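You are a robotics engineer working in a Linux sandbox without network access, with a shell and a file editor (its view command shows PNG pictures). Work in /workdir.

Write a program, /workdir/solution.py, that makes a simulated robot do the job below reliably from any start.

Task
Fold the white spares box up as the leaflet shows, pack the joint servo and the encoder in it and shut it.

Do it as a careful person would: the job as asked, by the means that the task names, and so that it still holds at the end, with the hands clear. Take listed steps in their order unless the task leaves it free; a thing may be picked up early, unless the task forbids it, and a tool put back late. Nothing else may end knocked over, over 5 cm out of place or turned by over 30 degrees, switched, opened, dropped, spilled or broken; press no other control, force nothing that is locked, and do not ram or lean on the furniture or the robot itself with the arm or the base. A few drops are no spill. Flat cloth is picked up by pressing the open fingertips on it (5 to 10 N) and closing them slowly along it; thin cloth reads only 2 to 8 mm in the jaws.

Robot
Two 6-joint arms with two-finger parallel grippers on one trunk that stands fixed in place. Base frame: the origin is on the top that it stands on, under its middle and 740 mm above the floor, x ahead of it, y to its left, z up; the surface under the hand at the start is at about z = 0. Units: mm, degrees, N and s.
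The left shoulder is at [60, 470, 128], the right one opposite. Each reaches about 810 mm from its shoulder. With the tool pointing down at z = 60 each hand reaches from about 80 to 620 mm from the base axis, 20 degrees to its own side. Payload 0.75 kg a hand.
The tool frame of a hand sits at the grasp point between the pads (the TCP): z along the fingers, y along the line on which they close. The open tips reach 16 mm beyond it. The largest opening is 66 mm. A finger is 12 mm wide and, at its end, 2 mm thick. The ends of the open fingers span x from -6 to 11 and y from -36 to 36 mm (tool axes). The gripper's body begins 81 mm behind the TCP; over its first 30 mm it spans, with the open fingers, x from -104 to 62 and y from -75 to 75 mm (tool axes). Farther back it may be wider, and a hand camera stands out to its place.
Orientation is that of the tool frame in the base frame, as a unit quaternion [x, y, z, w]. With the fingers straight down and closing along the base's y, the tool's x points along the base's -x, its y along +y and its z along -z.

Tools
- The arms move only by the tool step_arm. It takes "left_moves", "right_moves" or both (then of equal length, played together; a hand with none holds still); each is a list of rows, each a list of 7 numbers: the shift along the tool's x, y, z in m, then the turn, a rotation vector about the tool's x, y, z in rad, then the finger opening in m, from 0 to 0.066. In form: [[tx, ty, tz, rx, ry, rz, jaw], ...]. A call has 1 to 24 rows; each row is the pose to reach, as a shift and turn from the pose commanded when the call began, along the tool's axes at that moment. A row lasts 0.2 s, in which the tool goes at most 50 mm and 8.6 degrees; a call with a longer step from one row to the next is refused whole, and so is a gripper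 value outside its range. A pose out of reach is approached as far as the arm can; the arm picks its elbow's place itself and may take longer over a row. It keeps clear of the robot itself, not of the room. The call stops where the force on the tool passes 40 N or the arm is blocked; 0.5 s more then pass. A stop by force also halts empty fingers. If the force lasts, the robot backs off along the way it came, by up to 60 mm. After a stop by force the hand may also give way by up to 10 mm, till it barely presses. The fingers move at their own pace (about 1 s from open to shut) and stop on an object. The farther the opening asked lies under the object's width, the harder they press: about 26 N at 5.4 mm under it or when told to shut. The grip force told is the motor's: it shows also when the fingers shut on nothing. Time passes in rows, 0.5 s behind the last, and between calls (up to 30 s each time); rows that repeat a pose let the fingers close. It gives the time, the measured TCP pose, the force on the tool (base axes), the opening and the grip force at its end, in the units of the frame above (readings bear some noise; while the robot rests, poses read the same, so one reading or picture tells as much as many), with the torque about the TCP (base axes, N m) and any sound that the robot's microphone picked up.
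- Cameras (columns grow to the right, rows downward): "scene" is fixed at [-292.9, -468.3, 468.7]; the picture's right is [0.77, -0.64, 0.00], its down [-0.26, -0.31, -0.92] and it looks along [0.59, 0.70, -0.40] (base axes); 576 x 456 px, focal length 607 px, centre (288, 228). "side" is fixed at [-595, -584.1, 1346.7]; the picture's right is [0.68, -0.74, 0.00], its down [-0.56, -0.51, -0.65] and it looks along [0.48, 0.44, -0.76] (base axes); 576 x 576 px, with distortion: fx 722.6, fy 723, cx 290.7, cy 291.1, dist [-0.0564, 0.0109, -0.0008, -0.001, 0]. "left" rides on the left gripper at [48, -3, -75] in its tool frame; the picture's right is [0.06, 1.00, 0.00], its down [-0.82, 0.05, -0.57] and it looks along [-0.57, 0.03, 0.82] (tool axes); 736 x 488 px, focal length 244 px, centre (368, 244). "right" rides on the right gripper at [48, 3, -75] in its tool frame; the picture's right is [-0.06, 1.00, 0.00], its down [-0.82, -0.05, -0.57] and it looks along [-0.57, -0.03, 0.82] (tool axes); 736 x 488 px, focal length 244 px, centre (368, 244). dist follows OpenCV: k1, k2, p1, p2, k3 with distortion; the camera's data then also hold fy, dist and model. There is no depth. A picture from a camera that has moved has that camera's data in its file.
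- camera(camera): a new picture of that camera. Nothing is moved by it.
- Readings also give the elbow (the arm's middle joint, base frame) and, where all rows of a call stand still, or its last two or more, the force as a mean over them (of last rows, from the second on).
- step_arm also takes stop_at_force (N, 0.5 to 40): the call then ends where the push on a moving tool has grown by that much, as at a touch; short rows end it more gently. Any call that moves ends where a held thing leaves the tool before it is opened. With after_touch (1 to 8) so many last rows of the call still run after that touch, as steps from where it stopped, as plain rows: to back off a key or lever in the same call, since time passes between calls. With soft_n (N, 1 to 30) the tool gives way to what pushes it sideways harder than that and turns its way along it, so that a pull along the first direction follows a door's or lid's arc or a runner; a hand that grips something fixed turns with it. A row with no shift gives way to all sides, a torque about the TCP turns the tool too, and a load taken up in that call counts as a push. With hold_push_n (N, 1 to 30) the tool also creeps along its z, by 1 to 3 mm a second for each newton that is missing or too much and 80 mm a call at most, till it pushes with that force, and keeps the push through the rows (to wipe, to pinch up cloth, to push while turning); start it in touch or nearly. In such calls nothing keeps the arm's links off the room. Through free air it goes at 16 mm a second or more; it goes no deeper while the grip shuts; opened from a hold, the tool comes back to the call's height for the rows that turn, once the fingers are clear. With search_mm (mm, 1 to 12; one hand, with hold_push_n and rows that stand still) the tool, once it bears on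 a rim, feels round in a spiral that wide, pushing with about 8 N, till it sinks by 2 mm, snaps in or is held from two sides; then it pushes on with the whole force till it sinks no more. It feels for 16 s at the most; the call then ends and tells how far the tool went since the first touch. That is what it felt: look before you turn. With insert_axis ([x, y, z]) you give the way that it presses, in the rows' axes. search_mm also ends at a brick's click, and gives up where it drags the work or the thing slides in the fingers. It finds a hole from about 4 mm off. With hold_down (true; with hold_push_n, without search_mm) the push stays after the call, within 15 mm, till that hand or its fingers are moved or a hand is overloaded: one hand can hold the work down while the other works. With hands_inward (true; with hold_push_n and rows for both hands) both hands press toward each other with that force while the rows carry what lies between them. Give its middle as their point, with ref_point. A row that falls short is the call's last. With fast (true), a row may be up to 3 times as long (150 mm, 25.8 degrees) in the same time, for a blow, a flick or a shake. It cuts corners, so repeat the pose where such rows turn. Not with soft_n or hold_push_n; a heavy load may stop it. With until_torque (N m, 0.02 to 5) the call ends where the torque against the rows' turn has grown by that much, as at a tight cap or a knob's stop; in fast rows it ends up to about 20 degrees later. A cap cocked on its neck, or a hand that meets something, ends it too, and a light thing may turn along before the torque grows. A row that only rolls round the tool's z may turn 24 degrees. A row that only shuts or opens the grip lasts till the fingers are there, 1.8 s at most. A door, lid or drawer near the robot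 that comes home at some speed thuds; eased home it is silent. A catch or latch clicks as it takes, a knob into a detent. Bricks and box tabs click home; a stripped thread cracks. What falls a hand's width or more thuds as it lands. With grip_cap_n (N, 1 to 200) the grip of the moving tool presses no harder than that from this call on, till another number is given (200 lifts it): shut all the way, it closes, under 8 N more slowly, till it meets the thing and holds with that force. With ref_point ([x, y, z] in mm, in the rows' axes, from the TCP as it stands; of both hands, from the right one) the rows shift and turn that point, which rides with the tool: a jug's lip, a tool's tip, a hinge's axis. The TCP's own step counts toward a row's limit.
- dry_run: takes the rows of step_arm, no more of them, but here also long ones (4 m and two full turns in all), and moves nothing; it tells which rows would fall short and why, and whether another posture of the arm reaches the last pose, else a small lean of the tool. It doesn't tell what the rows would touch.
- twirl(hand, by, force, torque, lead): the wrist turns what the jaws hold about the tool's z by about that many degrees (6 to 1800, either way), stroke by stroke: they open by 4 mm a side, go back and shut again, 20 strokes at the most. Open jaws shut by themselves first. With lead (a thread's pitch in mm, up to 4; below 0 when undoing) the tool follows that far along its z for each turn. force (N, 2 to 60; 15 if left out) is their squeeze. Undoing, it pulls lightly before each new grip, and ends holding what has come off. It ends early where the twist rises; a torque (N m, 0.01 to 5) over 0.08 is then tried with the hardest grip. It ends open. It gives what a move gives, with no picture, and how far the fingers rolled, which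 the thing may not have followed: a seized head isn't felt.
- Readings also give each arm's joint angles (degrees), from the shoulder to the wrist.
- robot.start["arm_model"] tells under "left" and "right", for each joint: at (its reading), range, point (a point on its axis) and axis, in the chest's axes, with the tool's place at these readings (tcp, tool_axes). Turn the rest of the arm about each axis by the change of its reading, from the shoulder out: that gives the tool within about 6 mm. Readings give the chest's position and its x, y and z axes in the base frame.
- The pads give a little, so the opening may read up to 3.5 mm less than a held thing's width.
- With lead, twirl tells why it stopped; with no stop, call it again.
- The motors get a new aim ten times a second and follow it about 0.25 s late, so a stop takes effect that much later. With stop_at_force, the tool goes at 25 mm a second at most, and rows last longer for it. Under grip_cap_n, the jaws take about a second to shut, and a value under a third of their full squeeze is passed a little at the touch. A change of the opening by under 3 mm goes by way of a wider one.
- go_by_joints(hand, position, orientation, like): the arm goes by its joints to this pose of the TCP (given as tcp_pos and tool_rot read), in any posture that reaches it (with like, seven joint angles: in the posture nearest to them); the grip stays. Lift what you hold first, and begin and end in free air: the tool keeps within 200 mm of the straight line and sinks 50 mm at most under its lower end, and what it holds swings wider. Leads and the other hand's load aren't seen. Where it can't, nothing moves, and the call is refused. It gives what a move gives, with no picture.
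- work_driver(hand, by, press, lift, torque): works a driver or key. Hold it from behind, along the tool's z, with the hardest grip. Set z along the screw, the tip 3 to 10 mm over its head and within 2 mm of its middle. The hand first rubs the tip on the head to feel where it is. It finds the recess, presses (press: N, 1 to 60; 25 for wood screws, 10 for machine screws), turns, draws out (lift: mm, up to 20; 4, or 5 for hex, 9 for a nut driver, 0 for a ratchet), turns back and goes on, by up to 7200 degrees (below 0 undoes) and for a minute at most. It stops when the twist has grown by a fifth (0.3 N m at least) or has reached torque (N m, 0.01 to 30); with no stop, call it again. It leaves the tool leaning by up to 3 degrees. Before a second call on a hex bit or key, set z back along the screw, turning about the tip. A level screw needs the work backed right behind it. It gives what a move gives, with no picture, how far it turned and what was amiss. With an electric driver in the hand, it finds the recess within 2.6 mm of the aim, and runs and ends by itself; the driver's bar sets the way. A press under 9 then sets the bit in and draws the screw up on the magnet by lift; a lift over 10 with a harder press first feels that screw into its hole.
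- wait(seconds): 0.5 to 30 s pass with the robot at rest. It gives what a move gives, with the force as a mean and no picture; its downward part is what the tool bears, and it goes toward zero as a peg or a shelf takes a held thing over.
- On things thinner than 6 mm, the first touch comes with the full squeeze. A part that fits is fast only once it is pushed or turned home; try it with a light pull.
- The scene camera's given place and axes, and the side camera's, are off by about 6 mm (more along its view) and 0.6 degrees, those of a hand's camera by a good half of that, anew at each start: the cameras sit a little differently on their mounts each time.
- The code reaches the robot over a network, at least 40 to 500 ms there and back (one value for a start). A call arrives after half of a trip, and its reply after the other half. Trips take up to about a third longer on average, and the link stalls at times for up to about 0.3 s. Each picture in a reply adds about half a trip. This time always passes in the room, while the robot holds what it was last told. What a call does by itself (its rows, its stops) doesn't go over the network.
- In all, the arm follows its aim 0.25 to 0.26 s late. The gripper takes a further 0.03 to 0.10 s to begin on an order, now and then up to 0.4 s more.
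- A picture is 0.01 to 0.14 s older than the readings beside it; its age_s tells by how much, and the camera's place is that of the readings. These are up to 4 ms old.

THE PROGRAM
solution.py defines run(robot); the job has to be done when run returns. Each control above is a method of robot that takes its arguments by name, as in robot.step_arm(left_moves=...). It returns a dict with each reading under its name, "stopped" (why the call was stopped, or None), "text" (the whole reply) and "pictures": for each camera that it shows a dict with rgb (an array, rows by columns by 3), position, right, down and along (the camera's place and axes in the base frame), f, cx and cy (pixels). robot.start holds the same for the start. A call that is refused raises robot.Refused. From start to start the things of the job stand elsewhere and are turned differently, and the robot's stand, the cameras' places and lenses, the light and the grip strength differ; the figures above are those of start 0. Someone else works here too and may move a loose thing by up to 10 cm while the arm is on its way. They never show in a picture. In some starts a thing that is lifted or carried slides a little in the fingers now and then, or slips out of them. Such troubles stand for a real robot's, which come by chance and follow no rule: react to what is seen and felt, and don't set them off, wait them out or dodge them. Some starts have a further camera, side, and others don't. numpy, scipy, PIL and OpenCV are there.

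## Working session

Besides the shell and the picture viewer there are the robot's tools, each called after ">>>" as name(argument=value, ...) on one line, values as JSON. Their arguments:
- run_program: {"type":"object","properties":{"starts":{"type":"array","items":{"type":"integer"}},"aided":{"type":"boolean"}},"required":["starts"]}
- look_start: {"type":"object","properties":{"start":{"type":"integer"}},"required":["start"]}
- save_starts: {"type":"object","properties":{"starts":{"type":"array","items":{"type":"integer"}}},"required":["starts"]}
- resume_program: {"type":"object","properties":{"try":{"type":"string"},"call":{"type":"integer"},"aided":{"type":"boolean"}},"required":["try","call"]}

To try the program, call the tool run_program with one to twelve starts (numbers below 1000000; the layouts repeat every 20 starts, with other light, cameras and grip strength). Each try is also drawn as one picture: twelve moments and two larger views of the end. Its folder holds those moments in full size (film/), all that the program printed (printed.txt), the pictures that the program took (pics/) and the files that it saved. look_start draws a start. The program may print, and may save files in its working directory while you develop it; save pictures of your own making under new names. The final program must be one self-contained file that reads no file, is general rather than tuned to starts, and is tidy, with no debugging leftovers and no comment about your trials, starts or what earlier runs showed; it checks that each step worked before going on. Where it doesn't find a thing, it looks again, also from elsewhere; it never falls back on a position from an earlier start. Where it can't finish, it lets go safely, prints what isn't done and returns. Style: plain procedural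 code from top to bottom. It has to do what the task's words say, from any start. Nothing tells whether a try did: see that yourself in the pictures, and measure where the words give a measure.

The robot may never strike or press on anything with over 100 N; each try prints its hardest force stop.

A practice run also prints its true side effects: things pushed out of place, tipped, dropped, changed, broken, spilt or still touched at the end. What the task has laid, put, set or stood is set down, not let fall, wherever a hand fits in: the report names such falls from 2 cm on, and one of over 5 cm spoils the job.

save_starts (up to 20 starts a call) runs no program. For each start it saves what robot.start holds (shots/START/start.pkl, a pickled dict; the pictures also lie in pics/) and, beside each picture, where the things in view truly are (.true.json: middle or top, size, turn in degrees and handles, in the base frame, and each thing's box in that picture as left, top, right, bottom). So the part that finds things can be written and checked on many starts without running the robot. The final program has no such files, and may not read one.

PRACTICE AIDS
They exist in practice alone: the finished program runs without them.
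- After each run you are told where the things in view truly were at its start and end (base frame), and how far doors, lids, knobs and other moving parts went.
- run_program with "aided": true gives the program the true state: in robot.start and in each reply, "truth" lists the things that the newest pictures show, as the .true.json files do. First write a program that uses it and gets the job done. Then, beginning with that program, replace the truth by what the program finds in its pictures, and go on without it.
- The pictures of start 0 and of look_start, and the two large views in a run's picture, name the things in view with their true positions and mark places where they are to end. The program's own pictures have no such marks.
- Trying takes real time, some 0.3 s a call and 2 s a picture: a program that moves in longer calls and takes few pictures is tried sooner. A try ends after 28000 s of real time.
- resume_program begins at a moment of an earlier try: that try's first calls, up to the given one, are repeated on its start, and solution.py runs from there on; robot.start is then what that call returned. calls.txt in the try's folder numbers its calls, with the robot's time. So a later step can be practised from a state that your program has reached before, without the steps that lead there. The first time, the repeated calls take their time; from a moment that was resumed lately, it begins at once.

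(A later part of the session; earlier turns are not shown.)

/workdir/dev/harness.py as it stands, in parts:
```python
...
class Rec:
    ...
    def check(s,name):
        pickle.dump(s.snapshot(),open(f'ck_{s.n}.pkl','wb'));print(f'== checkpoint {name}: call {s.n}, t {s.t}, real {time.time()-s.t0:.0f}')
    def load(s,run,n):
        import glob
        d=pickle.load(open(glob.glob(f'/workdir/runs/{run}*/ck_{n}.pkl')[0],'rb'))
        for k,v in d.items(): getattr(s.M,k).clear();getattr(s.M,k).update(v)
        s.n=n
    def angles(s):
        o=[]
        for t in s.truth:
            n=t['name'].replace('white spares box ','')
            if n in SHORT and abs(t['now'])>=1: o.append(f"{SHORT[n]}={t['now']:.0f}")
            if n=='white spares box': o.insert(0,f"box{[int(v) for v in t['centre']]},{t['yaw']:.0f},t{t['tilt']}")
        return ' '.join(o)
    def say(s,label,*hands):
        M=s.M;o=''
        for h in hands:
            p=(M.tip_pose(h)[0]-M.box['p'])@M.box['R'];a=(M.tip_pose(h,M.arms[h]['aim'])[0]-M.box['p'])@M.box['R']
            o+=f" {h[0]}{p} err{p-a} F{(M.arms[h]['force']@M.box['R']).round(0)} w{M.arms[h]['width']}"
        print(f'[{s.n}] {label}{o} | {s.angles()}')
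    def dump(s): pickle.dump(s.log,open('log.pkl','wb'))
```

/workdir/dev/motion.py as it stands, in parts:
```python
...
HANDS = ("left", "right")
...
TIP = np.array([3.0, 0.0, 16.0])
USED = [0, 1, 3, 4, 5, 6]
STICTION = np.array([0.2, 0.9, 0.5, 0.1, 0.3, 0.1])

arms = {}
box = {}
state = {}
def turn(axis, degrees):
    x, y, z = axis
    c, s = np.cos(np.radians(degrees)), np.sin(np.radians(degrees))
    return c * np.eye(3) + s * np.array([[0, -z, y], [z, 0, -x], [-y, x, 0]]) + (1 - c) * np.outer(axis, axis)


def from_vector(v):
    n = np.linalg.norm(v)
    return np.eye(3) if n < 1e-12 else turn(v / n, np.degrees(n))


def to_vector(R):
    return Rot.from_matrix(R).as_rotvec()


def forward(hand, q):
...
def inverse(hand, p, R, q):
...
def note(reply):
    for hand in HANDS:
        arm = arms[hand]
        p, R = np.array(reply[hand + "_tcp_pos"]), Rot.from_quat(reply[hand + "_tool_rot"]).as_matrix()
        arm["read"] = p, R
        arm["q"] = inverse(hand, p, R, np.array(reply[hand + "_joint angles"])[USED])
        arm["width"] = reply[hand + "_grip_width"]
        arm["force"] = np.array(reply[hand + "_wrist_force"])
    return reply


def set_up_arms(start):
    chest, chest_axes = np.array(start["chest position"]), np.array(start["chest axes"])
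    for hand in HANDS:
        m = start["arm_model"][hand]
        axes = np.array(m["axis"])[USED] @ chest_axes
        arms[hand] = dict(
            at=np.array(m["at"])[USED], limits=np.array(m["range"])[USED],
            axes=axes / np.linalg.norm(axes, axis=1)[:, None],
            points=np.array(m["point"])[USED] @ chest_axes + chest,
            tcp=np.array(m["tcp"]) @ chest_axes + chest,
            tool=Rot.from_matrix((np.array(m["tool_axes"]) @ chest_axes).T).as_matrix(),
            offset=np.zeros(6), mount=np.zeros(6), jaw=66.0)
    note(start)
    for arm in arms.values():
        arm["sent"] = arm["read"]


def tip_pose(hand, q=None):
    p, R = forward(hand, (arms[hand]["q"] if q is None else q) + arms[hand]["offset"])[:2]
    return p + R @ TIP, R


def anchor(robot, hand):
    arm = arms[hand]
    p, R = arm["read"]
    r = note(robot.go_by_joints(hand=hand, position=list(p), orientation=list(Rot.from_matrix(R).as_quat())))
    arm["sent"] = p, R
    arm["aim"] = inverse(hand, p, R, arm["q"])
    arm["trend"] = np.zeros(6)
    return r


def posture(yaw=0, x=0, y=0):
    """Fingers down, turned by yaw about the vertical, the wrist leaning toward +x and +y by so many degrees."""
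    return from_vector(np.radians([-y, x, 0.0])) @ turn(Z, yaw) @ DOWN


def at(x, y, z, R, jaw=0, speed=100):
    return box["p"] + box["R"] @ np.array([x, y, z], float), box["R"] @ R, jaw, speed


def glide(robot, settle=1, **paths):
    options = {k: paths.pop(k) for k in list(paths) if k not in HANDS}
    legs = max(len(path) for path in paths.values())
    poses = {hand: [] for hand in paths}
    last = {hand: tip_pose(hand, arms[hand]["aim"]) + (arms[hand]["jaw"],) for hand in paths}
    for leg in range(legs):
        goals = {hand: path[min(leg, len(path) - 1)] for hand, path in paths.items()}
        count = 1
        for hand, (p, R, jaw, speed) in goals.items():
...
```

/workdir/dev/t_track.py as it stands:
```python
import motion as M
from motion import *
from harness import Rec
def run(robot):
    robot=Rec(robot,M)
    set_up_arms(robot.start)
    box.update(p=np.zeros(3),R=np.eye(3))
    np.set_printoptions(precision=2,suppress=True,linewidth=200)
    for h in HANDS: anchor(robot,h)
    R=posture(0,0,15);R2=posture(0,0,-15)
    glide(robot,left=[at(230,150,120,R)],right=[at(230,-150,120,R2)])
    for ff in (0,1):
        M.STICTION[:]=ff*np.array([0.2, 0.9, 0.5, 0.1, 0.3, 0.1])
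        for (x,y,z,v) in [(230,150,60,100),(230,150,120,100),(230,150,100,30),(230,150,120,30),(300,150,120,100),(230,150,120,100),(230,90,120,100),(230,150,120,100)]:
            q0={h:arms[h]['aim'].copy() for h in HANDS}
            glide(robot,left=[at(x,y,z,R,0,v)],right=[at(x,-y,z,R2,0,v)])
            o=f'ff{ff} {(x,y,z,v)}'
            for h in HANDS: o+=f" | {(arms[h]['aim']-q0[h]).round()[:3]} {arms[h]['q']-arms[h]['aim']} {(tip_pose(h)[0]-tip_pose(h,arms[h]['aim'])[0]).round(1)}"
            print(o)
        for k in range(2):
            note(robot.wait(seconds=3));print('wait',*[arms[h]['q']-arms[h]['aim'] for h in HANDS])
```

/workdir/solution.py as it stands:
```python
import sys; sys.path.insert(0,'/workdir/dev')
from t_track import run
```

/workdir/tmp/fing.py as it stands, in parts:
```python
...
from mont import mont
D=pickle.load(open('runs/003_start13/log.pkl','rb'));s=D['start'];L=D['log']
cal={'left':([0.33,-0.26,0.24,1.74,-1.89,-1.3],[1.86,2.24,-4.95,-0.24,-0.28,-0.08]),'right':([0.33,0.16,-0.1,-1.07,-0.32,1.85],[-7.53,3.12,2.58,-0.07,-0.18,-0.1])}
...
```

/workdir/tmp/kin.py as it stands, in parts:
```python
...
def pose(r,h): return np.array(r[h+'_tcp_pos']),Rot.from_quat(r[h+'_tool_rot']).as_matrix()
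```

>>> run_program(starts=[9])

```text
start 9: the program ran to its end; ended at 49 s after 23 calls; force stops 0; side effects: none; picture: runs/005_start9/film.png
truly, at the start (base frame, mm): white spares box middle [249.0, -55.0, 2.0], turned 5.0 degrees; joint servo middle [93.0, -165.0, 10.0], turned -79.0 degrees; white spares box inside top [249.0, -53.0, 3.0], turned 5.0 degrees; encoder middle [81.0, -291.0, 10.0], turned 38.0 degrees; blue banana plug middle [367.0, -443.0, 6.0], turned -96.0 degrees; yellow banana plug middle [322.0, -443.0, 6.0], turned -93.0 degrees; blue banana plug middle [407.0, -443.0, 6.0], turned -80.0 degrees; yellow banana plug middle [282.0, -443.0, 6.0], turned -70.0 degrees; blue patch lead middle [387.0, -342.0, 3.0]; yellow patch lead middle [302.0, -341.0, 3.0]; red banana plug middle [237.0, -443.0, 6.0], turned -100.0 degrees; red banana plug middle [197.0, -443.0, 6.0], turned -100.0 degrees; red patch lead middle [217.0, -341.0, 3.0]; signal trainer middle [282.0, -648.0, 33.0], turned -90.0 degrees; wiring chart middle [541.0, -648.0, 133.0], turned -90.0 degrees; white spares box inner wall middle [262.0, -216.0, 2.0], turned to 0.0 degrees (shut 90.0, open 0.0)
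truly, at the end (base frame, mm): white spares box middle [249.0, -55.0, 2.0], turned 5.0 degrees; joint servo middle [93.0, -165.0, 10.0], turned -79.0 degrees; white spares box inside top [249.0, -53.0, 3.0], turned 5.0 degrees; encoder middle [81.0, -291.0, 10.0], turned 38.0 degrees; white spares box front wall middle [258.0, -161.0, 2.0], turned to -0.0 degrees (shut 90.0, open 0.0); white spares box lid middle [232.0, 152.0, 2.0], turned to 0.0 degrees (shut 90.0, open 0.0); white spares box wall top middle [260.0, -188.0, 2.0], turned to -0.0 degrees (shut 90.0, open 0.0); white spares box inner wall middle [262.0, -216.0, 2.0], turned to 0.0 degrees (shut 90.0, open 0.0); white spares box left front ear middle [157.0, -170.0, 2.0], turned to -0.0 degrees (shut 90.0, open 0.0); white spares box left lid wing middle [142.0, 148.0, 2.0], turned to 0.0 degrees (shut 90.0, open 0.0); white spares box lid flap middle [225.0, 248.0, 2.0], turned to 0.0 degrees (shut 90.0, open 0.0); white spares box right lid wing middle [323.0, 163.0, 2.0], turned to 0.0 degrees (shut 90.0, open 0.0); white spares box back wall middle [241.0, 51.0, 2.0], turned to -0.0 degrees (shut 90.0, open 0.0); white spares box left side middle [148.0, -63.0, 2.0], turned to -0.0 degrees (shut 90.0, open 0.0); white spares box right front ear middle [359.0, -153.0, 2.0], turned to -0.0 degrees (shut 90.0, open 0.0); white spares box left back ear middle [140.0, 43.0, 2.0], turned to 0.0 degrees (shut 90.0, open 0.0)
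truly, parts that move: white spares box inner wall turns from 90 (shut) to 0 (open) degrees: 0 at the start, 0 to 0 on the way, 0 at the end; white spares box lid turns from 90 (shut) to 0 (open) degrees: 0 at the start, 0 to 0 on the way, 0 at the end; white spares box front wall turns from 90 (shut) to 0 (open) degrees: -0 at the start, -0 to -0 on the way, -0 at the end; white spares box wall top turns from 90 (shut) to 0 (open) degrees: -0 at the start, -0 to -0 on the way, -0 at the end; white spares box left front ear turns from 90 (shut) to 0 (open) degrees: -0 at the start, -0 to -0 on the way, -0 at the end; white spares box lid flap turns from 90 (shut) to 0 (open) degrees: 0 at the start, 0 to 0 on the way, 0 at the end; white spares box left lid wing turns from 90 (shut) to 0 (open) degrees: 0 at the start, 0 to 0 on the way, 0 at the end; white spares box right lid wing turns from 90 (shut) to 0 (open) degrees: 0 at the start, 0 to 0 on the way, 0 at the end
20, 30) | [ 0. -1. -2.] [ 0.08  1.69  0.7   0.   -0.27  0.  ] [ -2.2   2.6 -14.3] | [ 0. -1. -2.] [ 0.12  1.67  0.64 -0.09 -0.09 -0.01] [ -2.4  -2.9 -14. ]
ff0 (300, 150, 120, 100) | [-9.  8. -9.] [ 0.43  0.04  0.58 -0.39  0.07  0.66] [-3.8  1.6 -3.8] | [-9.  8. -9.] [ 0.4  -0.03  0.73 -0.28 -0.08  0.56] [-4.  -1.6 -4. ]
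ff0 (230, 150, 120, 100) | [ 9. -8.  9.] [-0.06  1.65  0.08 -0.08  0.24  0.1 ] [ -0.5   1.7 -11. ] | [ 9. -8.  9.] [-0.16  2.08 -0.15  0.01  0.37 -0.04] [  0.2  -1.3 -12.5]
ff0 (230, 90, 120, 100) | [  5.   9. -11.] [-0.18  0.14  0.81 -0.07 -0.27  0.  ] [-0.2  3.6 -5.5] | [  5.   9. -11.] [-0.16  0.06  0.7  -0.03  0.07 -0.07] [-0.8 -4.1 -4.6]
ff0 (230, 150, 120, 100) | [-5. -9. 11.] [ 0.32  1.69 -0.03 -0.35  0.27  0.62] [ -1.6   0.6 -10.8] | [-5. -9. 11.] [-0.03  2.02 -0.03 -0.2   0.34  0.06] [ -0.3  -1.7 -12.8]
wait [ 0.29  1.62  0.09 -0.34  0.22  0.57] [-0.1   1.88  0.15 -0.08  0.21 -0.08]
wait [ 0.29  1.58  0.12 -0.34  0.23  0.57] [-0.06  1.79  0.21 -0.21  0.15  0.14]
ff1 (230, 150, 60, 100) | [0. 5. 7.] [ 0.14  0.7   0.33 -0.47  0.18  0.5 ] [-1.9  3.4 -6.4] | [-0.  5.  7.] [-0.14  0.84  0.67  0.   -0.36 -0.05] [-1.4 -3.9 -8.5]
ff1 (230, 150, 120, 100) | [-0. -5. -7.] [-0.12  0.65  0.41 -0.13  0.2  -0.13] [-0.8  3.2 -6.6] | [ 0. -5. -7.] [-0.06  1.11  0.23 -0.29  0.07  0.09] [ 0.  -2.2 -8.5]
ff1 (230, 150, 100, 30) | [-0.  1.  2.] [-0.12  0.87  0.28  0.09  0.25 -0.23] [-1.3  2.7 -7.1] | [-0.  1.  2.] [-0.09  0.76  0.29 -0.16  0.18  0.05] [-0.8 -2.9 -6.6]
ff1 (230, 150, 120, 30) | [ 0. -1. -2.] [-0.03  0.86  0.4   0.14 -0.15 -0.08] [-1.2  1.4 -7.5] | [ 0. -1. -2.] [-0.02  1.1   0.29 -0.09  0.02 -0.08] [-0.7 -1.8 -8.6]
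ff1 (300, 150, 120, 100) | [-9.  8. -9.] [-0.01  0.95  0.26  0.02  0.19 -0.35] [-1.6  1.6 -8.1] | [-9.  8. -9.] [ 0.    0.98  0.19 -0.31  0.23  0.4 ] [-0.8 -2.2 -8.2]
ff1 (230, 150, 120, 100) | [ 9. -8.  9.] [-0.07  0.79  0.27 -0.13  0.19 -0.18] [-0.7  2.4 -6.7] | [ 9. -8.  9.] [ 0.01  1.09  0.14 -0.01  0.24 -0.06] [-1.1 -1.5 -7.8]
ff1 (230, 90, 120, 100) | [  5.   9. -11.] [ 0.23  0.84  0.26 -0.06  0.13  0.08] [-2.4  1.2 -7.7] | [  5.   9. -11.] [ 0.27  0.91  0.23 -0.23  0.26  0.43] [-2.4 -1.6 -8.2]
ff1 (230, 150, 120, 100) | [-5. -9. 11.] [ 0.28  1.04  0.25 -0.32 -0.18  0.55] [-1.2  0.5 -8. ] | [-5. -9. 11.] [ 0.11  1.2   0.15 -0.04 -0.06  0.03] [-1.  -0.5 -8.4]
wait [ 0.3   1.    0.34 -0.31 -0.22  0.45] [ 0.1   1.16  0.24 -0.03 -0.1   0.01]
wait [ 0.18  0.91  0.49  0.01 -0.22  0.29] [ 0.1   1.12  0.28 -0.03 -0.11 -0.  ]
```

```bash
cd /workdir
cat > dev/vision.py <<'E'
import cv2
import numpy as np
from scipy.ndimage import map_coordinates
from scipy.optimize import least_squares
from motion import *

CARD = 3.0


def mirrored(half):
    return half + [(-x, y) for x, y in half[::-1]]


def paired(name, parent, point, axis, outline):
    flip = np.array([-1, 1])
    return {"right " + name: (parent.replace("*", "right"), point, axis, outline),
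            "left " + name: (parent.replace("*", "left"), point * flip, axis * -flip, (outline * flip)[::-1])}


# Each panel: its parent, a point on its crease, the crease's direction and its outline as it lies flat.
PANELS = {
    "floor": (None, None, None, mirrored([(76.5, -83.1), (76.5, 80.1)])),
    **paired("side", "floor", (76.5, 0), (0, -1), [(76.5, -79.7), (125.4, -79.7), (125.4, 76.7), (76.5, 76.7)]),
    **paired("front ear", "* side", (0, -79.7), (-1, 0), [(79.8, -79.7), (79.8, -139.6), (113.3, -139.6), (123.5, -119.6), (123.5, -79.7)]),
    **paired("back ear", "* side", (0, 76.7), (1, 0), [(79.7, 76.7), (123.3, 76.7), (123.3, 113), (113.7, 133), (79.7, 133)]),
    "front wall": ("floor", (0, -83.1), (-1, 0), mirrored([(78, -132.1), (78, -83.1)])),
    "wall top": ("front wall", (0, -132.1), (-1, 0), mirrored([(74, -139.1), (74, -132.1)])),
    "inner wall": ("wall top", (0, -139.1), (-1, 0), mirrored([(24, -185.9), (25.5, -188.9), (58, -188.9), (59.5, -185.9), (70.8, -185.9), (73.6, -139.1)])),
    "back wall": ("floor", (0, 80.1), (1, 0), mirrored([(76.4, 80.1), (76.4, 128.8)])),
    "lid": ("back wall", (0, 128.8), (1, 0), mirrored([(72, 128.8), (72, 281.7)])),
    **paired("lid wing", "lid", (72, 0), (0, -1), [(72, 135.1), (81.2, 137.5), (91.6, 145.6), (101.5, 158.9), (112.5, 179.5), (112.5, 258.8), (72, 274.3)]),
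    "lid flap": ("lid", (0, 281.7), (1, 0), mirrored([(66.9, 281.7), (55.1, 321.5)])),
}
SLOT = np.array([(23.6, -78.8), (23.6, -74.3), (60.4, -74.3), (60.4, -78.8)])


def panel_frames(angles):
    frames = {"floor": (np.eye(3), np.zeros(3))}
    for name, (parent, point, axis, _) in list(PANELS.items())[1:]:
        R, t = frames[parent]
        pivot, Q = np.array([*point, CARD / 2]), turn(np.array([*axis, 0.0]), angles.get(name, 0))
        frames[name] = R @ Q, t + R @ (pivot - Q @ pivot)
    return frames


def inside(polygon, points):
    a, b = polygon[:, None], np.roll(polygon, -1, 0)[:, None]
    x, y = points[:, 0], points[:, 1]
    crossing = (a[..., 1] > y) != (b[..., 1] > y)
    return (crossing & (x < a[..., 0] + (y - a[..., 1]) * (b[..., 0] - a[..., 0]) / (b[..., 1] - a[..., 1] + 1e-12))).sum(0) % 2 == 1


def cut_edges(spacing=4.0):
    """Points along the cut edges of the flat blank, with their outward normals and their panels."""
    outlines = [(name, np.array(panel[3], float)) for name, panel in PANELS.items()]
    found = []
    for name, outline in outlines + [("floor", SLOT), ("floor", (SLOT * [-1, 1])[::-1])]:
        for a, b in zip(outline, np.roll(outline, -1, 0)):
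            length = np.linalg.norm(b - a)
            normal = np.array([b[1] - a[1], a[0] - b[0]]) / length
            count = int((length - 2) // spacing)
            for s in (np.arange(count) + 0.5) / max(count, 1):
                p = a + (b - a) * s
                if not any(inside(o, (p + normal * 0.7)[None])[0] for n, o in outlines if n != name):
                    found.append((name, [*p, CARD], [*normal, 0]))
    return [np.array(column) for column in zip(*found)]


EDGE_PANEL, EDGE_POINT, EDGE_NORMAL = cut_edges()


def make_view(name, picture):
    axes = Rot.from_matrix(np.array([picture["right"], picture["down"], picture["along"]]).T).as_matrix()
    view = dict(name=name, rgb=np.asarray(picture["rgb"]), p=np.array(picture["position"], float), R=axes,
                f=np.array([picture["f"], picture.get("fy", picture["f"])]),
                centre=np.array([picture["cx"], picture["cy"]]) - 0.5, k1=picture.get("dist", [0])[0])
    if name in HANDS:
        view["q"] = arms[name]["q"].copy()
    return view


def camera_pose(view, offset=None, mount=None):
    if view["name"] not in HANDS:
        return view["p"], view["R"]
    arm = arms[view["name"]]
    offset, mount = (arm["offset"], arm["mount"]) if offset is None else (offset, mount)
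    if "on tool" not in view:
        p, R = forward(view["name"], view["q"])[:2]
        view["on tool"] = (view["p"] - p) @ R, R.T @ view["R"]
    p, R = forward(view["name"], view["q"] + offset)[:2]
    return p + R @ (view["on tool"][0] + mount[:3]), R @ from_vector(np.radians(mount[3:])) @ view["on tool"][1]


def project(view, pose, points):
    local = (points - pose[0]) @ pose[1]
    plane = local[..., :2] / np.maximum(local[..., 2:], 1e-3)
    plane = plane * (1 + view["k1"] * np.minimum((plane ** 2).sum(-1, keepdims=True), 1))
    pixels = view["centre"] + view["f"] * plane
    height, width = view["rgb"].shape[:2]
    seen = (local[..., 2] > 15) & (pixels > 2).all(-1) & (pixels < [width - 3, height - 3]).all(-1)
    return pixels, seen


def table_grid(cell, low=(-200, -500), high=(700, 700)):
    xs, ys = np.meshgrid(np.arange(low[0], high[0], cell), np.arange(low[1], high[1], cell), indexing="ij")
    return np.stack([xs, ys, np.zeros(xs.shape)], -1).astype(float)


def card_evidence(view):
    """Per pixel +1 for the colour of card, -1 for that of the table and 0 for anything else."""
    rgb = cv2.GaussianBlur(view["rgb"].astype(np.float32), (0, 0), 1.0) + 4
    tint, light = np.log(rgb[..., 1] / rgb[..., 0]), rgb[..., 1]
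    pixels, seen = project(view, camera_pose(view), table_grid(8, (50, -250), (450, 400)))
    u, v = pixels[seen].round().astype(int).T
    if len(u) < 100:
        return np.zeros(light.shape, np.float32)
    lit = light[v, u] > 0.5 * np.percentile(light[v, u], 90)
    low, high = np.percentile(tint[v, u][lit], [8, 85])
    if high - low < 0.08:
        return np.zeros(light.shape, np.float32)
    table_light = np.median(light[v, u][lit & (tint[v, u] > (low + high) / 2)])
    card = (tint < (low + high) / 2) & (tint > low - 0.5 * (high - low)) & (light > 0.8 * table_light)
    table = (tint > (low + high) / 2) & (light > 0.55 * table_light)
    return card.astype(np.float32) - table


def find_blank(views):
    """Slides and turns the blank's outline over the table till it fits the pictures best."""
    cell, reach = 5, 68
    grid = table_grid(cell)
    votes = np.zeros(grid.shape[:2], np.float32)
    for view in views:
        pixels, seen = project(view, camera_pose(view), grid)
        pixels = np.where(seen[..., None], pixels, -9).astype(np.float32)
        votes += cv2.remap(card_evidence(view), pixels[..., 0], pixels[..., 1], cv2.INTER_LINEAR)
    votes = np.where(votes < 0, np.maximum(votes, -1), np.minimum(votes, 1))
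    votes = np.pad(votes, reach)
    best = -np.inf, None, None
    for yaw in range(-180, 180, 3):
        shape = np.zeros((2 * reach + 1,) * 2, np.uint8)
        for panel in PANELS.values():
            corners = np.array(panel[3]) @ turn(Z, yaw)[:2, :2].T / cell + reach
            cv2.fillPoly(shape, [np.round(corners[:, ::-1] * 16).astype(np.int32)], 1, shift=4)
        shape = cv2.morphologyEx(shape, cv2.MORPH_CLOSE, np.ones((3, 3)))
        rim = cv2.dilate(shape, np.ones((9, 9))) - shape
        core = cv2.erode(shape, np.ones((9, 9)))
        score = cv2.matchTemplate(votes, np.float32(shape - 0.7 * core - 1.0 * rim), cv2.TM_CCORR) / (shape.sum() - 0.7 * core.sum() + rim.sum())
        i, j = np.unravel_index(score.argmax(), score.shape)
        if score[i, j] > best[0]:
            best = score[i, j], grid[i, j], yaw
    return best
E
cat > tmp/t1.py <<'E'
import sys,pickle,time;sys.path.insert(0,'dev')
from vision import *
from truths import load
for i in range(20):
    s=pickle.load(open(f'shots/{i}/start.pkl','rb'));set_up_arms(s);T=load(i)['white spares box inside'];o=f'{i}'
    for cams in (('scene',),('scene','left','right')):
        t=time.time();sc,p,yaw=find_blank([make_view(n,s['pictures'][n]) for n in cams]);o+=f" | {sc:.2f} {(p-T['top'])[:2]} {yaw-T['yaw']}"
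    print(o,round(time.time()-t,1))
E
python3 tmp/t1.py
```

```text
0 | 0.70 [7. 7.] 1.0 | 0.60 [ 7. 12.] 1.0 0.5
1 | 0.80 [-3. -8.] 0.0 | 0.79 [-3. -3.] 0.0 0.5
2 | 0.61 [0. 4.] 0.0 | 0.68 [0. 4.] 0.0 0.6
3 | 0.79 [-15.  14.] 0.0 | 0.78 [-5.  9.] 3.0 0.6
4 | 0.68 [-11.  -6.] 1.0 | 0.70 [-6. -1.] 1.0 0.8
5 | 0.89 [ 0. 21.] -1.0 | 0.77 [ 5. 16.] -1.0 0.5
6 | 0.84 [  2. -17.] 0.0 | 0.75 [-3. -2.] -3.0 0.6
7 | 0.60 [ 5. 14.] 1.0 | 0.60 [10. 14.] 1.0 0.5
8 | 0.81 [23. 23.] 1.0 | 0.70 [13. 18.] -2.0 0.5
9 | 0.77 [-4. -2.] -2.0 | 0.74 [-4. -2.] -2.0 0.6
10 | 0.70 [22. 16.] -1.0 | 0.65 [17. 21.] -1.0 0.5
11 | 0.80 [ 5. 10.] 0.0 | 0.78 [ 5. 10.] 0.0 0.5
12 | 0.70 [-4. 11.] -2.0 | 0.73 [-4. 11.] 1.0 0.6
13 | 0.92 [-3. -3.] 0.0 | 0.89 [-3. -3.] 0.0 0.5
14 | 0.79 [ 5. 14.] 1.0 | 0.77 [10.  9.] 1.0 0.5
15 | 0.85 [14. 17.] 1.0 | 0.75 [ 4. 12.] -2.0 0.5
16 | 0.86 [8. 4.] -1.0 | 0.84 [8. 4.] -1.0 0.5
17 | 0.89 [4. 5.] -1.0 | 0.86 [4. 5.] -1.0 0.5
18 | 0.67 [-15. -16.] 0.0 | 0.60 [ -5. -11.] 3.0 0.5
19 | 0.79 [-7. -8.] 0.0 | 0.78 [-2. -8.] 0.0 0.5
```

```bash
cd /workdir; python3 - <<'E'
s=open('dev/vision.py').read()
a=s.index('def find_blank')
s=s[:a]+'''def find_blank(views, near=None):
    """Slides and turns the blank's outline over the table till it fits the pictures best: score, place, yaw."""
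    cell, reach = 5, 68
    grid = table_grid(cell)
    votes = np.zeros(grid.shape[:2], np.float32)
    for view in views:
        pixels, seen = project(view, camera_pose(view), grid)
        pixels = np.where(seen[..., None], pixels, -9).astype(np.float32)
        votes += cv2.remap(card_evidence(view), pixels[..., 0], pixels[..., 1], cv2.INTER_LINEAR)
    votes = np.pad(np.clip(votes, -1, 1), reach)
    yaws, too_far = range(-180, 180, 3), 0
    if near:
        yaws = near[1] + np.arange(-9, 9.1, 1.5)
        too_far = np.linalg.norm(grid - near[0], axis=-1) > 45
    best = -np.inf, None, None
    for yaw in yaws:
        shape = np.zeros((2 * reach + 1,) * 2, np.uint8)
        for panel in PANELS.values():
            corners = np.array(panel[3]) @ turn(Z, yaw)[:2, :2].T / cell + reach
            cv2.fillPoly(shape, [np.round(corners[:, ::-1] * 16).astype(np.int32)], 1, shift=4)
        shape = cv2.morphologyEx(shape, cv2.MORPH_CLOSE, np.ones((3, 3)))
        rim = cv2.dilate(shape, np.ones((9, 9))) - shape
        pattern = np.float32(shape - 0.7 * cv2.erode(shape, np.ones((9, 9))) - 1.0 * rim)
        score = cv2.matchTemplate(votes, pattern, cv2.TM_CCORR) / abs(pattern).sum() - too_far
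        i, j = np.unravel_index(score.argmax(), score.shape)
        if score[i, j] > best[0]:
            best = score[i, j], grid[i, j], float(yaw)
    return best


def robot_mask(view):
    """Marks the black parts of the robot, which hide the work."""
    if "mask" not in view:
        light = cv2.GaussianBlur(view["rgb"].astype(np.float32), (0, 0), 1.0)[..., 1]
        dark = (light < 0.42 * np.percentile(light, 92)).astype(np.uint8)
        view["mask"] = cv2.dilate(cv2.morphologyEx(dark, cv2.MORPH_OPEN, np.ones((11, 11))), np.ones((9, 9)))
    return view["mask"]


def seek_edges(view, pose, points, normals, reach):
    """Looks across each cut edge for the step from card to something darker."""
    if "red" not in view:
        view["red"] = np.log(cv2.GaussianBlur(view["rgb"][..., 0].astype(np.float32), (0, 0), 0.7) + 20)
    pixels, seen = project(view, pose, points)
    along = project(view, pose, points + np.cross(normals, Z))[0] - pixels
    across = along[:, ::-1] * [1, -1] / (np.linalg.norm(along, axis=1)[:, None] + 1e-9)
    across *= np.sign((across * (project(view, pose, points + normals)[0] - pixels)).sum(1))[:, None]
    steps = np.arange(-reach - 1, reach + 1.01, 0.5)
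    line = (pixels[:, None] + across[:, None] * steps[:, None]).T[::-1]
    profile = map_coordinates(view["red"], line, order=1, mode="nearest").T
    hidden = map_coordinates(robot_mask(view), line, order=0, cval=1).T[:, 1:-1]
    drop = (profile[:, :-2] - profile[:, 2:]) * (hidden == 0)
    i, j = np.arange(len(drop)), np.clip(drop.argmax(1), 1, drop.shape[1] - 2)
    before, peak, after = drop[i, j - 1], drop[i, j], drop[i, j + 1]
    shift = steps[j + 1] + np.clip(0.25 * (before - after) / np.minimum(before - 2 * peak + after, -1e-6), -0.5, 0.5)
    good = seen & (peak > 0.035)
    return points[good], (pixels + across * shift[:, None])[good], across[good]


def edge_misses(view, pose, matches):
    points, pixels, across = matches
    return ((project(view, pose, points)[0] - pixels) * across).sum(1)


def seen_from_box(pose, place, yaw):
    R = turn(Z, yaw)
    return (pose[0] - place) @ R, R.T @ pose[1]


def match_blank(view, place, yaw):
    """Draws the blank's outline onto its edges in one picture; tells whether they agree."""
    _, place, yaw = find_blank([view], (place, yaw))
    p, R = seen_from_box(camera_pose(view), place, yaw)

    def moved(x):
        swing = from_vector(x[3:] / 200)
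        return swing @ (p - pivot) + pivot + x[:3], swing @ R

    pivot, x = p * [1, 1, 0], np.zeros(6)
    for reach in (14, 9, 6, 4, 3, 2):
        matches = seek_edges(view, moved(x), EDGE_POINT, EDGE_NORMAL, reach)
        if len(matches[0]) < 50:
            return False
        x = least_squares(lambda x: np.r_[edge_misses(view, moved(x), matches), 0.05 * x], x,
                          loss="cauchy", f_scale=max(0.5, reach / 5)).x
    misses = abs(edge_misses(view, moved(x), matches))
    view["matches"] = [part[misses < 1] for part in matches]
    p, R = moved(x)
    heading = camera_pose(view)[1] @ R.T
    view["blank yaw"] = np.degrees(np.arctan2(heading[1, 0], heading[0, 0]))
    view["blank place"] = (camera_pose(view)[0] - heading @ p) * [1, 1, 0]
    return (misses < 1).sum() >= 60 and np.median(misses) < 0.35


def calibrate(groups):
    """Finds the joints' offsets, the cameras' mounts and the blank's pose in each group of pictures."""
    spread = np.r_[np.tile([0.4, 0.4, 0.4, 2, 2, 2, 5, 5, 5, 0.4, 0.4, 0.4], 2), 1.0]

    def misses(x):
        found = [0.7 * x[:25] / spread]
        for group, (px, py, yaw) in zip(groups, x[25:].reshape(-1, 3)):
            for view in group:
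                own = x[12 * HANDS.index(view["name"]):][:12]
                pose = seen_from_box(camera_pose(view, own[:6], own[6:]), np.array([px, py, x[24]]), yaw)
                found.append(edge_misses(view, pose, view["matches"]) * 0.5)
        return np.concatenate(found)

    first = [arms[hand][key] for hand in HANDS for key in ("offset", "mount")] + [[0]]
    first += [[*group[-1]["blank place"][:2], group[-1]["blank yaw"]] for group in groups]
    fit = least_squares(misses, np.concatenate(first), loss="soft_l1", f_scale=1.0, x_scale="jac")
    for k, hand in enumerate(HANDS):
        arms[hand].update(offset=fit.x[12 * k:12 * k + 6], mount=fit.x[12 * k + 6:12 * k + 12])
    set_box(np.array([*fit.x[-3:-1], fit.x[24]]), fit.x[-1])
    return 2 * np.sqrt(np.mean(fit.fun[25:] ** 2))


def set_box(place, yaw):
    box.update(p=np.array(place, float), yaw=yaw, R=turn(Z, yaw))


def photograph(robot, name):
    return make_view(name, robot.camera(camera=name)["pictures"][name])
'''
open('dev/vision.py','w').write(s)
E
cat > tmp/t2.py <<'E'
import sys,pickle,time;sys.path.insert(0,'dev')
from vision import *
np.set_printoptions(precision=2,suppress=True,linewidth=200)
D=pickle.load(open('runs/003_start13/log.pkl','rb'));s=D['start'];set_up_arms(s)
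V=[]
for e in D['log']:
    if e['kind']=='move': note(e['r'])
    else: V.append(make_view(e['c'],e['r']['pictures'][e['c']]))
V=V[:44];t=time.time();G=[]
for v in V:
    ok=match_blank(v,np.array([295.,120,0]),-6)
    if ok: G.append(v)
    else: print('bad',V.index(v) if 0 else '',len(v.get('matches',[[]])[0]))
print(len(G),time.time()-t)
for sub in (G,G[0::4],G[1::4],G[2::4],G[3::4]):
    for h in HANDS: arms[h].update(offset=np.zeros(6),mount=np.zeros(6))
    t=time.time();r=calibrate([sub]);print(len(sub),round(r,2),round(time.time()-t,1),box['p'],round(box['yaw'],2),*[np.r_[arms[h]['offset'],arms[h]['mount'][:3]] for h in HANDS])
    print('   tips',*[(tip_pose(h,q)[0]-box['p'])@box['R'] for h,q in (('left',np.array([60,30,80,0,70,40.])),('left',np.array([70,50,50,20,60,100.])),('right',np.array([70,50,50,0,70,40.])))])
E
python3 tmp/t2.py
```

```text
44 10.268431901931763
44 0.32 9.9 [286.35 133.39   0.69] -9.5 [-0.12 -0.   -0.25  1.75 -1.6  -1.18  1.93  2.39 -4.6 ] [-0.12  0.07 -0.   -1.02 -0.25  1.72 -7.08  2.99  2.02]
   tips [ 26.72 -86.98  40.45] [ -20.51 -302.79   37.62] [-11.37 -43.42   8.95]
11 0.29 2.9 [286.68 132.7    0.89] -9.59 [-0.13  0.07 -0.38  1.77 -1.55 -1.32  1.56  2.43 -4.48] [-0.16  0.12 -0.06 -1.11 -0.12  1.76 -6.76  3.07  1.51]
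   tips [ 26.7  -86.58  40.29] [ -20.33 -302.38   37.41] [-11.09 -43.26   8.55]
11 0.26 2.2 [285.95 133.67   0.93] -9.49 [-0.06 -0.05 -0.22  1.69 -1.58 -1.13  1.85  2.7  -4.78] [-0.06 -0.05  0.05 -1.   -0.25  1.76 -7.47  3.09  2.6 ]
   tips [ 26.76 -87.26  40.44] [ -20.73 -303.08   37.59] [-11.66 -43.48   9.67]
11 0.26 2.7 [286.07 133.64  -0.19] -9.46 [-0.05 -0.09  0.08  1.68 -1.93 -1.13  2.03  2.27 -4.91] [-0.09  0.16 -0.03 -1.04 -0.27  1.73 -6.95  2.81  2.17]
   tips [ 26.41 -87.04  40.45] [ -20.81 -302.96   37.65] [-11.35 -43.54   9.1 ]
11 0.25 2.4 [286.09 133.72   0.73] -9.5 [-0.15 -0.12 -0.09  1.83 -1.67 -1.28  1.73  1.86 -4.71] [-0.06 -0.03  0.08 -1.06 -0.32  1.76 -7.09  3.37  2.73]
   tips [ 26.72 -86.91  40.59] [ -20.18 -302.81   37.97] [-11.53 -43.5    9.59]
```

```bash
cd /workdir; python3 - <<'E'
s=open('dev/motion.py').read()
s=s.replace('''STICTION = np.array([0.2, 0.9, 0.5, 0.1, 0.3, 0.1])''','''STICTION = np.array([0.22, 0.9, 0.42, 0.15, 0.25, 0.15])
SAG = np.array([0.0, 0.9, 0.3, 0.0, 0.0, 0.0])''')
s=s.replace('''    arm["trend"] = np.zeros(6)
    return r''','''    return r''')
s=s.replace("jaw=66.0)","jaw=66.0, sag=SAG.copy(), stiction=STICTION.copy())")
a=s.index('def glide')
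s=s[:a]+'''class Trouble(Exception):
    pass


def solve(hand, tip, R, near):
    """The joint readings that put the fingertips there, or None if the arm can't."""
    arm = arms[hand]
    q = inverse(hand, tip - R @ TIP, R, near + arm["offset"]) - arm["offset"]
    within = (q > arm["limits"][:, 0] + 1).all() and (q < arm["limits"][:, 1] - 1).all()
    return q if within and np.linalg.norm(tip_pose(hand, q)[0] - tip) < 0.5 else None


def glide(robot, free=False, **paths):
    options = {k: paths.pop(k) for k in list(paths) if k not in HANDS}
    legs = max(len(path) for path in paths.values())
    poses = {hand: [] for hand in paths}
    last = {hand: tip_pose(hand, arms[hand]["aim"]) + (arms[hand]["jaw"],) for hand in paths}
    for leg in range(legs):
        goals = {hand: path[min(leg, len(path) - 1)] for hand, path in paths.items()}
        count = 1
        for hand, (p, R, jaw, speed) in goals.items():
            count = max(count, np.linalg.norm(p - last[hand][0]) / (0.2 * speed),
                        np.degrees(np.linalg.norm(to_vector(R @ last[hand][1].T))) / 7,
                        abs(jaw - last[hand][2]) / 16)
        count = int(np.ceil(count - 0.01))
        for hand, (p, R, jaw, _) in goals.items():
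            p0, R0, jaw0 = last[hand]
            swing = to_vector(R @ R0.T)
            for s in np.arange(1, count + 1) / count:
                poses[hand].append((p0 + s * (p - p0), from_vector(s * swing) @ R0, jaw0 + s * (jaw - jaw0)))
            last[hand] = p, R, jaw
    commands, ends = {hand: [] for hand in paths}, {}
    for hand in paths:
        arm = arms[hand]
        q, trend = arm["aim"], np.zeros(6)
        for tip, R, jaw in poses[hand]:
            before, q = q, solve(hand, tip, R, q)
            if q is None:
                raise Trouble(f"the {hand} hand can't reach {tip.round()}")
            trend = np.clip(trend + (q - before) / 0.15, -1, 1)
            commands[hand].append(forward(hand, q - arm["sag"] + arm["stiction"] * trend)[:2] + (jaw,))
        commands[hand] += [commands[hand][-1], forward(hand, q - arm["sag"])[:2] + (jaw,)]
        ends[hand] = dict(aim=q, jaw=jaw, trend=trend)
    total = len(next(iter(commands.values())))
    for part in np.array_split(np.arange(total), -(-total // 24)):
        rows = {}
        for hand in paths:
            p0, R0 = arms[hand]["sent"]
            rows[hand + "_moves"] = [[*map(float, (p - p0) @ R0 / 1000), *map(float, to_vector(R0.T @ R)), float(jaw) / 1000]
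                                     for p, R, jaw in (commands[hand][k] for k in part)]
            arms[hand]["sent"] = commands[hand][part[-1]][:2]
        reply = note(robot.step_arm(**rows, **options))
        if reply["stopped"]:
            raise Trouble("stopped: " + str(reply["stopped"]))
    for hand in paths:
        arm = arms[hand]
        arm.update(ends[hand])
        if free:
            miss = np.clip(arm["q"] - arm["aim"], -0.6, 0.6) * abs(arm["trend"])
            arm["sag"] = arm["sag"] + 0.25 * miss * [0.3, 1, 1, 0.3, 0.3, 0.3]
            arm["stiction"] = np.clip(arm["stiction"] - 0.12 * miss * arm["trend"], 0.5 * STICTION, 1.6 * STICTION)
    return reply
'''
open('dev/motion.py','w').write(s)
E
cat > dev/task.py <<'E'
from vision import *

SIDE = {"left": 1, "right": -1}
WORK_PLACE, WORK_YAW = np.array([205.0, 45.0, 0.0]), 0.0


def parked(hand):
    return np.array([260.0, 310.0 * SIDE[hand], 210.0]), posture(), 66, 200


def look_pose(hand, target, R, distance=170):
    tip = target - distance * R[:, 2]
    tip[0] = np.clip(tip[0], 170, 310)
    return tip, R, 66, 200


def survey(robot, hand, shots):
    views = []
    for along, yaw, lean_x, lean_y in shots:
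        s = SIDE[hand]
        target = box["p"] + box["R"] @ [0, along, 0]
        glide(robot, free=True, **{hand: [look_pose(hand, target, posture(s * yaw, lean_x, s * lean_y))]})
        view = photograph(robot, hand)
        if match_blank(view, box["p"], box["yaw"]):
            views.append(view)
    return views


def calibrate_on_blank(robot):
    score, place, yaw = find_blank([make_view(name, p) for name, p in robot.start["pictures"].items()])
    set_box(place, yaw)
    views = []
    glide(robot, free=True, left=[parked("left")], right=[parked("right")])
    for hand, places in (("left", (120, 60, 0, -40, 40)), ("right", (-60, -90, -40, -100, -20))):
        shots = zip(places, (-75, -35, 0, 40, 80), (0, 20, -20, 10, -10), (25, 5, 15, 30, 10))
        views += survey(robot, hand, shots)
        glide(robot, free=True, **{hand: [parked(hand)]})
    state["groups"] = [views]
    print("calibrated", len(views), calibrate(state["groups"]), box["p"], box["yaw"])


def drag(robot, hand, grip, place, yaw, depth=10):
    s = SIDE[hand]
    R = posture(0, 0, 0)
    glide(robot, free=True, **{hand: [at(*grip, 60, R, 66, 200), at(*grip, 15, R, 66, 60)]})
    glide(robot, **{hand: [at(*grip, CARD - depth, R, 66, 30)]})
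    robot.say('pressed', hand)
    set_box([*place[:2], box["p"][2]], yaw)
    glide(robot, **{hand: [at(*grip, CARD - depth, R, 66, 50)]})
    robot.say('dragged', hand)
    glide(robot, **{hand: [at(*grip, 60, R, 66, 60)]})
E
cat > solution.py <<'E'
import sys; sys.path.insert(0,'/workdir/dev')
import task as M
from task import *
from harness import Rec
def run(robot):
    robot=Rec(robot,M)
    set_up_arms(robot.start)
    for h in HANDS: anchor(robot,h)
    calibrate_on_blank(robot); robot.say('cal','left','right')
    for h in HANDS: print(arms[h]['offset'],arms[h]['mount'],arms[h]['sag'].round(2).tolist(),arms[h]['stiction'].round(2).tolist())
    robot.check('calibrated')
    drag(robot,'left',(0,50),WORK_PLACE,WORK_YAW)
    g=survey(robot,'left',[(60,0,0,10)]);glide(robot,free=True,left=[parked('left')]);g+=survey(robot,'right',[(-50,0,0,10)])
    state['groups'].append(g);print(len(g),calibrate(state['groups']),box['p'],box['yaw']);robot.say('placed')
    robot.check('placed')
    robot.dump()
E
```

```text
(no output)
```

>>> run_program(starts=[11], aided=true)

```text
start 11: the program ran to its end; ended at 67 s after 34 calls; force stops 0; side effects: none; picture: runs/006_start11/film.png
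truly, at the start (base frame, mm): white spares box middle [225.0, 24.0, 2.0], turned 18.0 degrees; joint servo middle [158.0, -214.0, 10.0], turned -31.0 degrees; white spares box inside top [225.0, 25.0, 3.0], turned 18.0 degrees; encoder middle [461.0, -129.0, 10.0], turned -26.0 degrees; white spares box right side middle [322.0, 55.0, 2.0], turned to -0.0 degrees (shut 90.0, open 0.0); white spares box right front ear middle [354.0, -48.0, 2.0], turned to -0.0 degrees (shut 90.0, open 0.0); white spares box right back ear middle [289.0, 155.0, 2.0], turned to 0.0 degrees (shut 90.0, open 0.0); white spares box front wall middle [258.0, -77.0, 2.0], turned to -0.0 degrees (shut 90.0, open 0.0); white spares box wall top middle [266.0, -104.0, 2.0], turned to -0.0 degrees (shut 90.0, open 0.0); white spares box back wall middle [193.0, 125.0, 2.0], turned to -0.0 degrees (shut 90.0, open 0.0); white spares box inner wall middle [275.0, -130.0, 2.0], turned to 0.0 degrees (shut 90.0, open 0.0); leaflet middle [607.0, 26.0, 133.0], turned -90.0 degrees; red patch lead middle [317.0, -291.0, 3.0]; white spares box left side middle [129.0, -7.0, 2.0], turned to -0.0 degrees (shut 90.0, open 0.0); white spares box right lid wing middle [248.0, 252.0, 2.0], turned to 0.0 degrees (shut 90.0, open 0.0); white spares box left front ear middle [162.0, -109.0, 2.0], turned to -0.0 degrees (shut 90.0, open 0.0)
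truly, at the end (base frame, mm): white spares box middle [223.0, 35.0, 2.0], turned 15.0 degrees; joint servo middle [158.0, -214.0, 10.0], turned -31.0 degrees; white spares box inside top [222.0, 37.0, 3.0], turned 15.0 degrees; encoder middle [461.0, -129.0, 10.0], turned -26.0 degrees; white spares box front wall middle [251.0, -67.0, 2.0], turned to -0.0 degrees (shut 90.0, open 0.0); white spares box left front ear middle [154.0, -95.0, 2.0], turned to -0.0 degrees (shut 90.0, open 0.0); white spares box wall top middle [258.0, -94.0, 2.0], turned to -0.0 degrees (shut 90.0, open 0.0); white spares box left side middle [125.0, 8.0, 2.0], turned to 0.1 degrees (shut 90.0, open 0.0); white spares box inner wall middle [266.0, -120.0, 2.0], turned to -0.0 degrees (shut 90.0, open 0.0); white spares box right lid wing middle [254.0, 262.0, 2.0], turned to 0.0 degrees (shut 90.0, open 0.0); white spares box right front ear middle [349.0, -41.0, 2.0], turned to -0.0 degrees (shut 90.0, open 0.0); white spares box right side middle [320.0, 62.0, 2.0], turned to 0.1 degrees (shut 90.0, open 0.0); white spares box back wall middle [195.0, 138.0, 2.0], turned to 0.0 degrees (shut 90.0, open 0.0); white spares box lid flap middle [142.0, 328.0, 2.0], turned to -0.0 degrees (shut 90.0, open 0.0); white spares box lid middle [168.0, 235.0, 2.0], turned to -0.0 degrees (shut 90.0, open 0.0); white spares box left back ear middle [97.0, 110.0, 2.0], turned to 0.1 degrees (shut 90.0, open 0.0)
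truly, parts that move: white spares box right side turns from 90 (shut) to 0 (open) degrees: -0 at the start, -0 to 0.1 on the way, 0.1 at the end; white spares box right front ear turns from 90 (shut) to 0 (open) degrees: -0 at the start, -0 to -0 on the way, -0 at the end; white spares box right back ear turns from 90 (shut) to 0 (open) degrees: 0 at the start, 0 to 0.2 on the way, 0.2 at the end; white spares box front wall turns from 90 (shut) to 0 (open) degrees: -0 at the start, -0 to -0 on the way, -0 at the end; white spares box wall top turns from 90 (shut) to 0 (open) degrees: -0 at the start, -0 to -0 on the way, -0 at the end; white spares box back wall turns from 90 (shut) to 0 (open) degrees: -0 at the start, -0 to 0.1 on the way, 0 at the end; white spares box inner wall turns from 90 (shut) to 0 (open) degrees: 0 at the start, 0 to 0 on the way, -0 at the end; white spares box left side turns from 90 (shut) to 0 (open) degrees: -0 at the start, -0 to 0.1 on the way, 0.1 at the end
calibrated 10 0.34093398224804733 [230.1  25.1   1.2] 17.284376773173193
[25] cal l[119.  259.3 211.7] err[0.4 1.6 1.4] F[-0. -1.  0.] w65.9 r[ -74.3 -324.5  212.9] err[-0.4 -0.9  0.5] F[ 0. -1. -1.] w66.0 | box[225, 24, 2],18,t0
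[ 1.2 -0.1 -0.2 -1.8 -1.9 -1. ] [-3.2  0.8  1.5  0.1  0.1  0.1] [-0.0, 0.77, 0.28, 0.01, 0.03, -0.01] [0.23, 0.78, 0.56, 0.21, 0.22, 0.11]
[-1.3 -0.8  0.   3.1 -0.1 -1.2] [ 1.9 -2.4  4.  -0.1 -0.  -0. ] [-0.02, 0.81, 0.38, -0.04, 0.02, 0.0] [0.19, 0.85, 0.5, 0.22, 0.28, 0.2]
== checkpoint calibrated: call 25, t 47.4, real 78
[27] pressed l[-0.9 50.1  2.4] err[-0.9  0.1  9.4] F[-1.  7. 18.] w65.9 | box[225, 24, 2],18,t0
[28] dragged l[ 0.6 40.7  3.6] err[ 0.6 -9.3 10.6] F[ 1. -9. 14.] w64.9 | box[223, 34, 2],15,t0
2 0.3433903041189163 [227.9  36.5   1.3] 14.970659861309395
[34] placed | box[223, 35, 2],15,t0
== checkpoint placed: call 34, t 67.0, real 111
```

```bash
cd /workdir; python3 - <<'E'
s=open('dev/task.py').read()
a=s.index('def drag')
s=s[:a]+'''def in_box(p):
    return (p - box["p"]) @ box["R"]


def drag(robot, place, yaw):
    spots = {"left": (0, 170), "right": (0, -110)}
    R = {hand: posture(0, 0, 25 * SIDE[hand]) for hand in HANDS}

    def both(z, speed, shift=None):
        return {hand: [at(*(np.array(spots[hand]) + (shift[hand] if shift else 0)), z, R[hand], 0, speed)] for hand in HANDS}

    glide(robot, free=True, **both(60, 200))
    glide(robot, free=True, **both(12, 80))
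    glide(robot, **both(CARD - 6, 30))
    robot.say('pressed', *HANDS)
    set_box([*place[:2], box["p"][2]], yaw)
    glide(robot, **both(CARD - 6, 60))
    robot.say('dragged', *HANDS)
    lag = {hand: spots[hand] - in_box(tip_pose(hand)[0])[:2] for hand in HANDS}
    glide(robot, **both(CARD - 6, 30, lag))
    robot.say('dragged', *HANDS)
    spots = {hand: in_box(tip_pose(hand)[0])[:2] for hand in HANDS}
    glide(robot, **both(CARD - 6, 30))
    glide(robot, **both(60, 80))
'''
open('dev/task.py','w').write(s)
E
cat > solution.py <<'E'
import sys; sys.path.insert(0,'/workdir/dev')
import task as M
from task import *
from harness import Rec
def run(robot):
    robot=Rec(robot,M); robot.load('006',34)
    drag(robot,WORK_PLACE,WORK_YAW)
    glide(robot,free=True,right=[parked('right')])
    g=survey(robot,'left',[(60,0,0,10)])
    state['groups'].append(g);print(len(g),calibrate(state['groups']),box['p'],box['yaw']);robot.say('placed')
    robot.check('placed')
    RL=posture(90,25,10); RR=posture(0,-10,-30)
    glide(robot,free=True,left=[at(140,30,80,RL,0,200)],right=[at(-10,-50,80,RR,0,200)])
    glide(robot,free=True,left=[at(140,30,12,RL)],right=[at(-10,-50,12,RR)]); robot.say('near','left','right')
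    glide(robot,left=[at(138,30,-3,RL,0,30)],right=[at(-10,-50,-7,RR,0,30)]); robot.say('down','left','right')
    robot.check('held')
    for xx in (130,125,120):
        glide(robot,left=[at(xx,30,-2,RL,0,30)]); robot.say('in','left','right')
    for a,r in ((5,43),(10,43),(20,43),(40,42),(60,42),(80,42),(95,42)):
        glide(robot,left=[at(77+r*np.cos(np.radians(a)),30,r*np.sin(np.radians(a)),RL,0,40)]); robot.say(f'arc{a}','left')
    robot.camera(camera='right');robot.say('pic')
    robot.check('up')
    glide(robot,left=[at(130,30,70,RL,0,40)]); robot.say('released','left')
    robot.wait(seconds=10); robot.say('waited')
    robot.dump()
E
```

```text
(no output)
```

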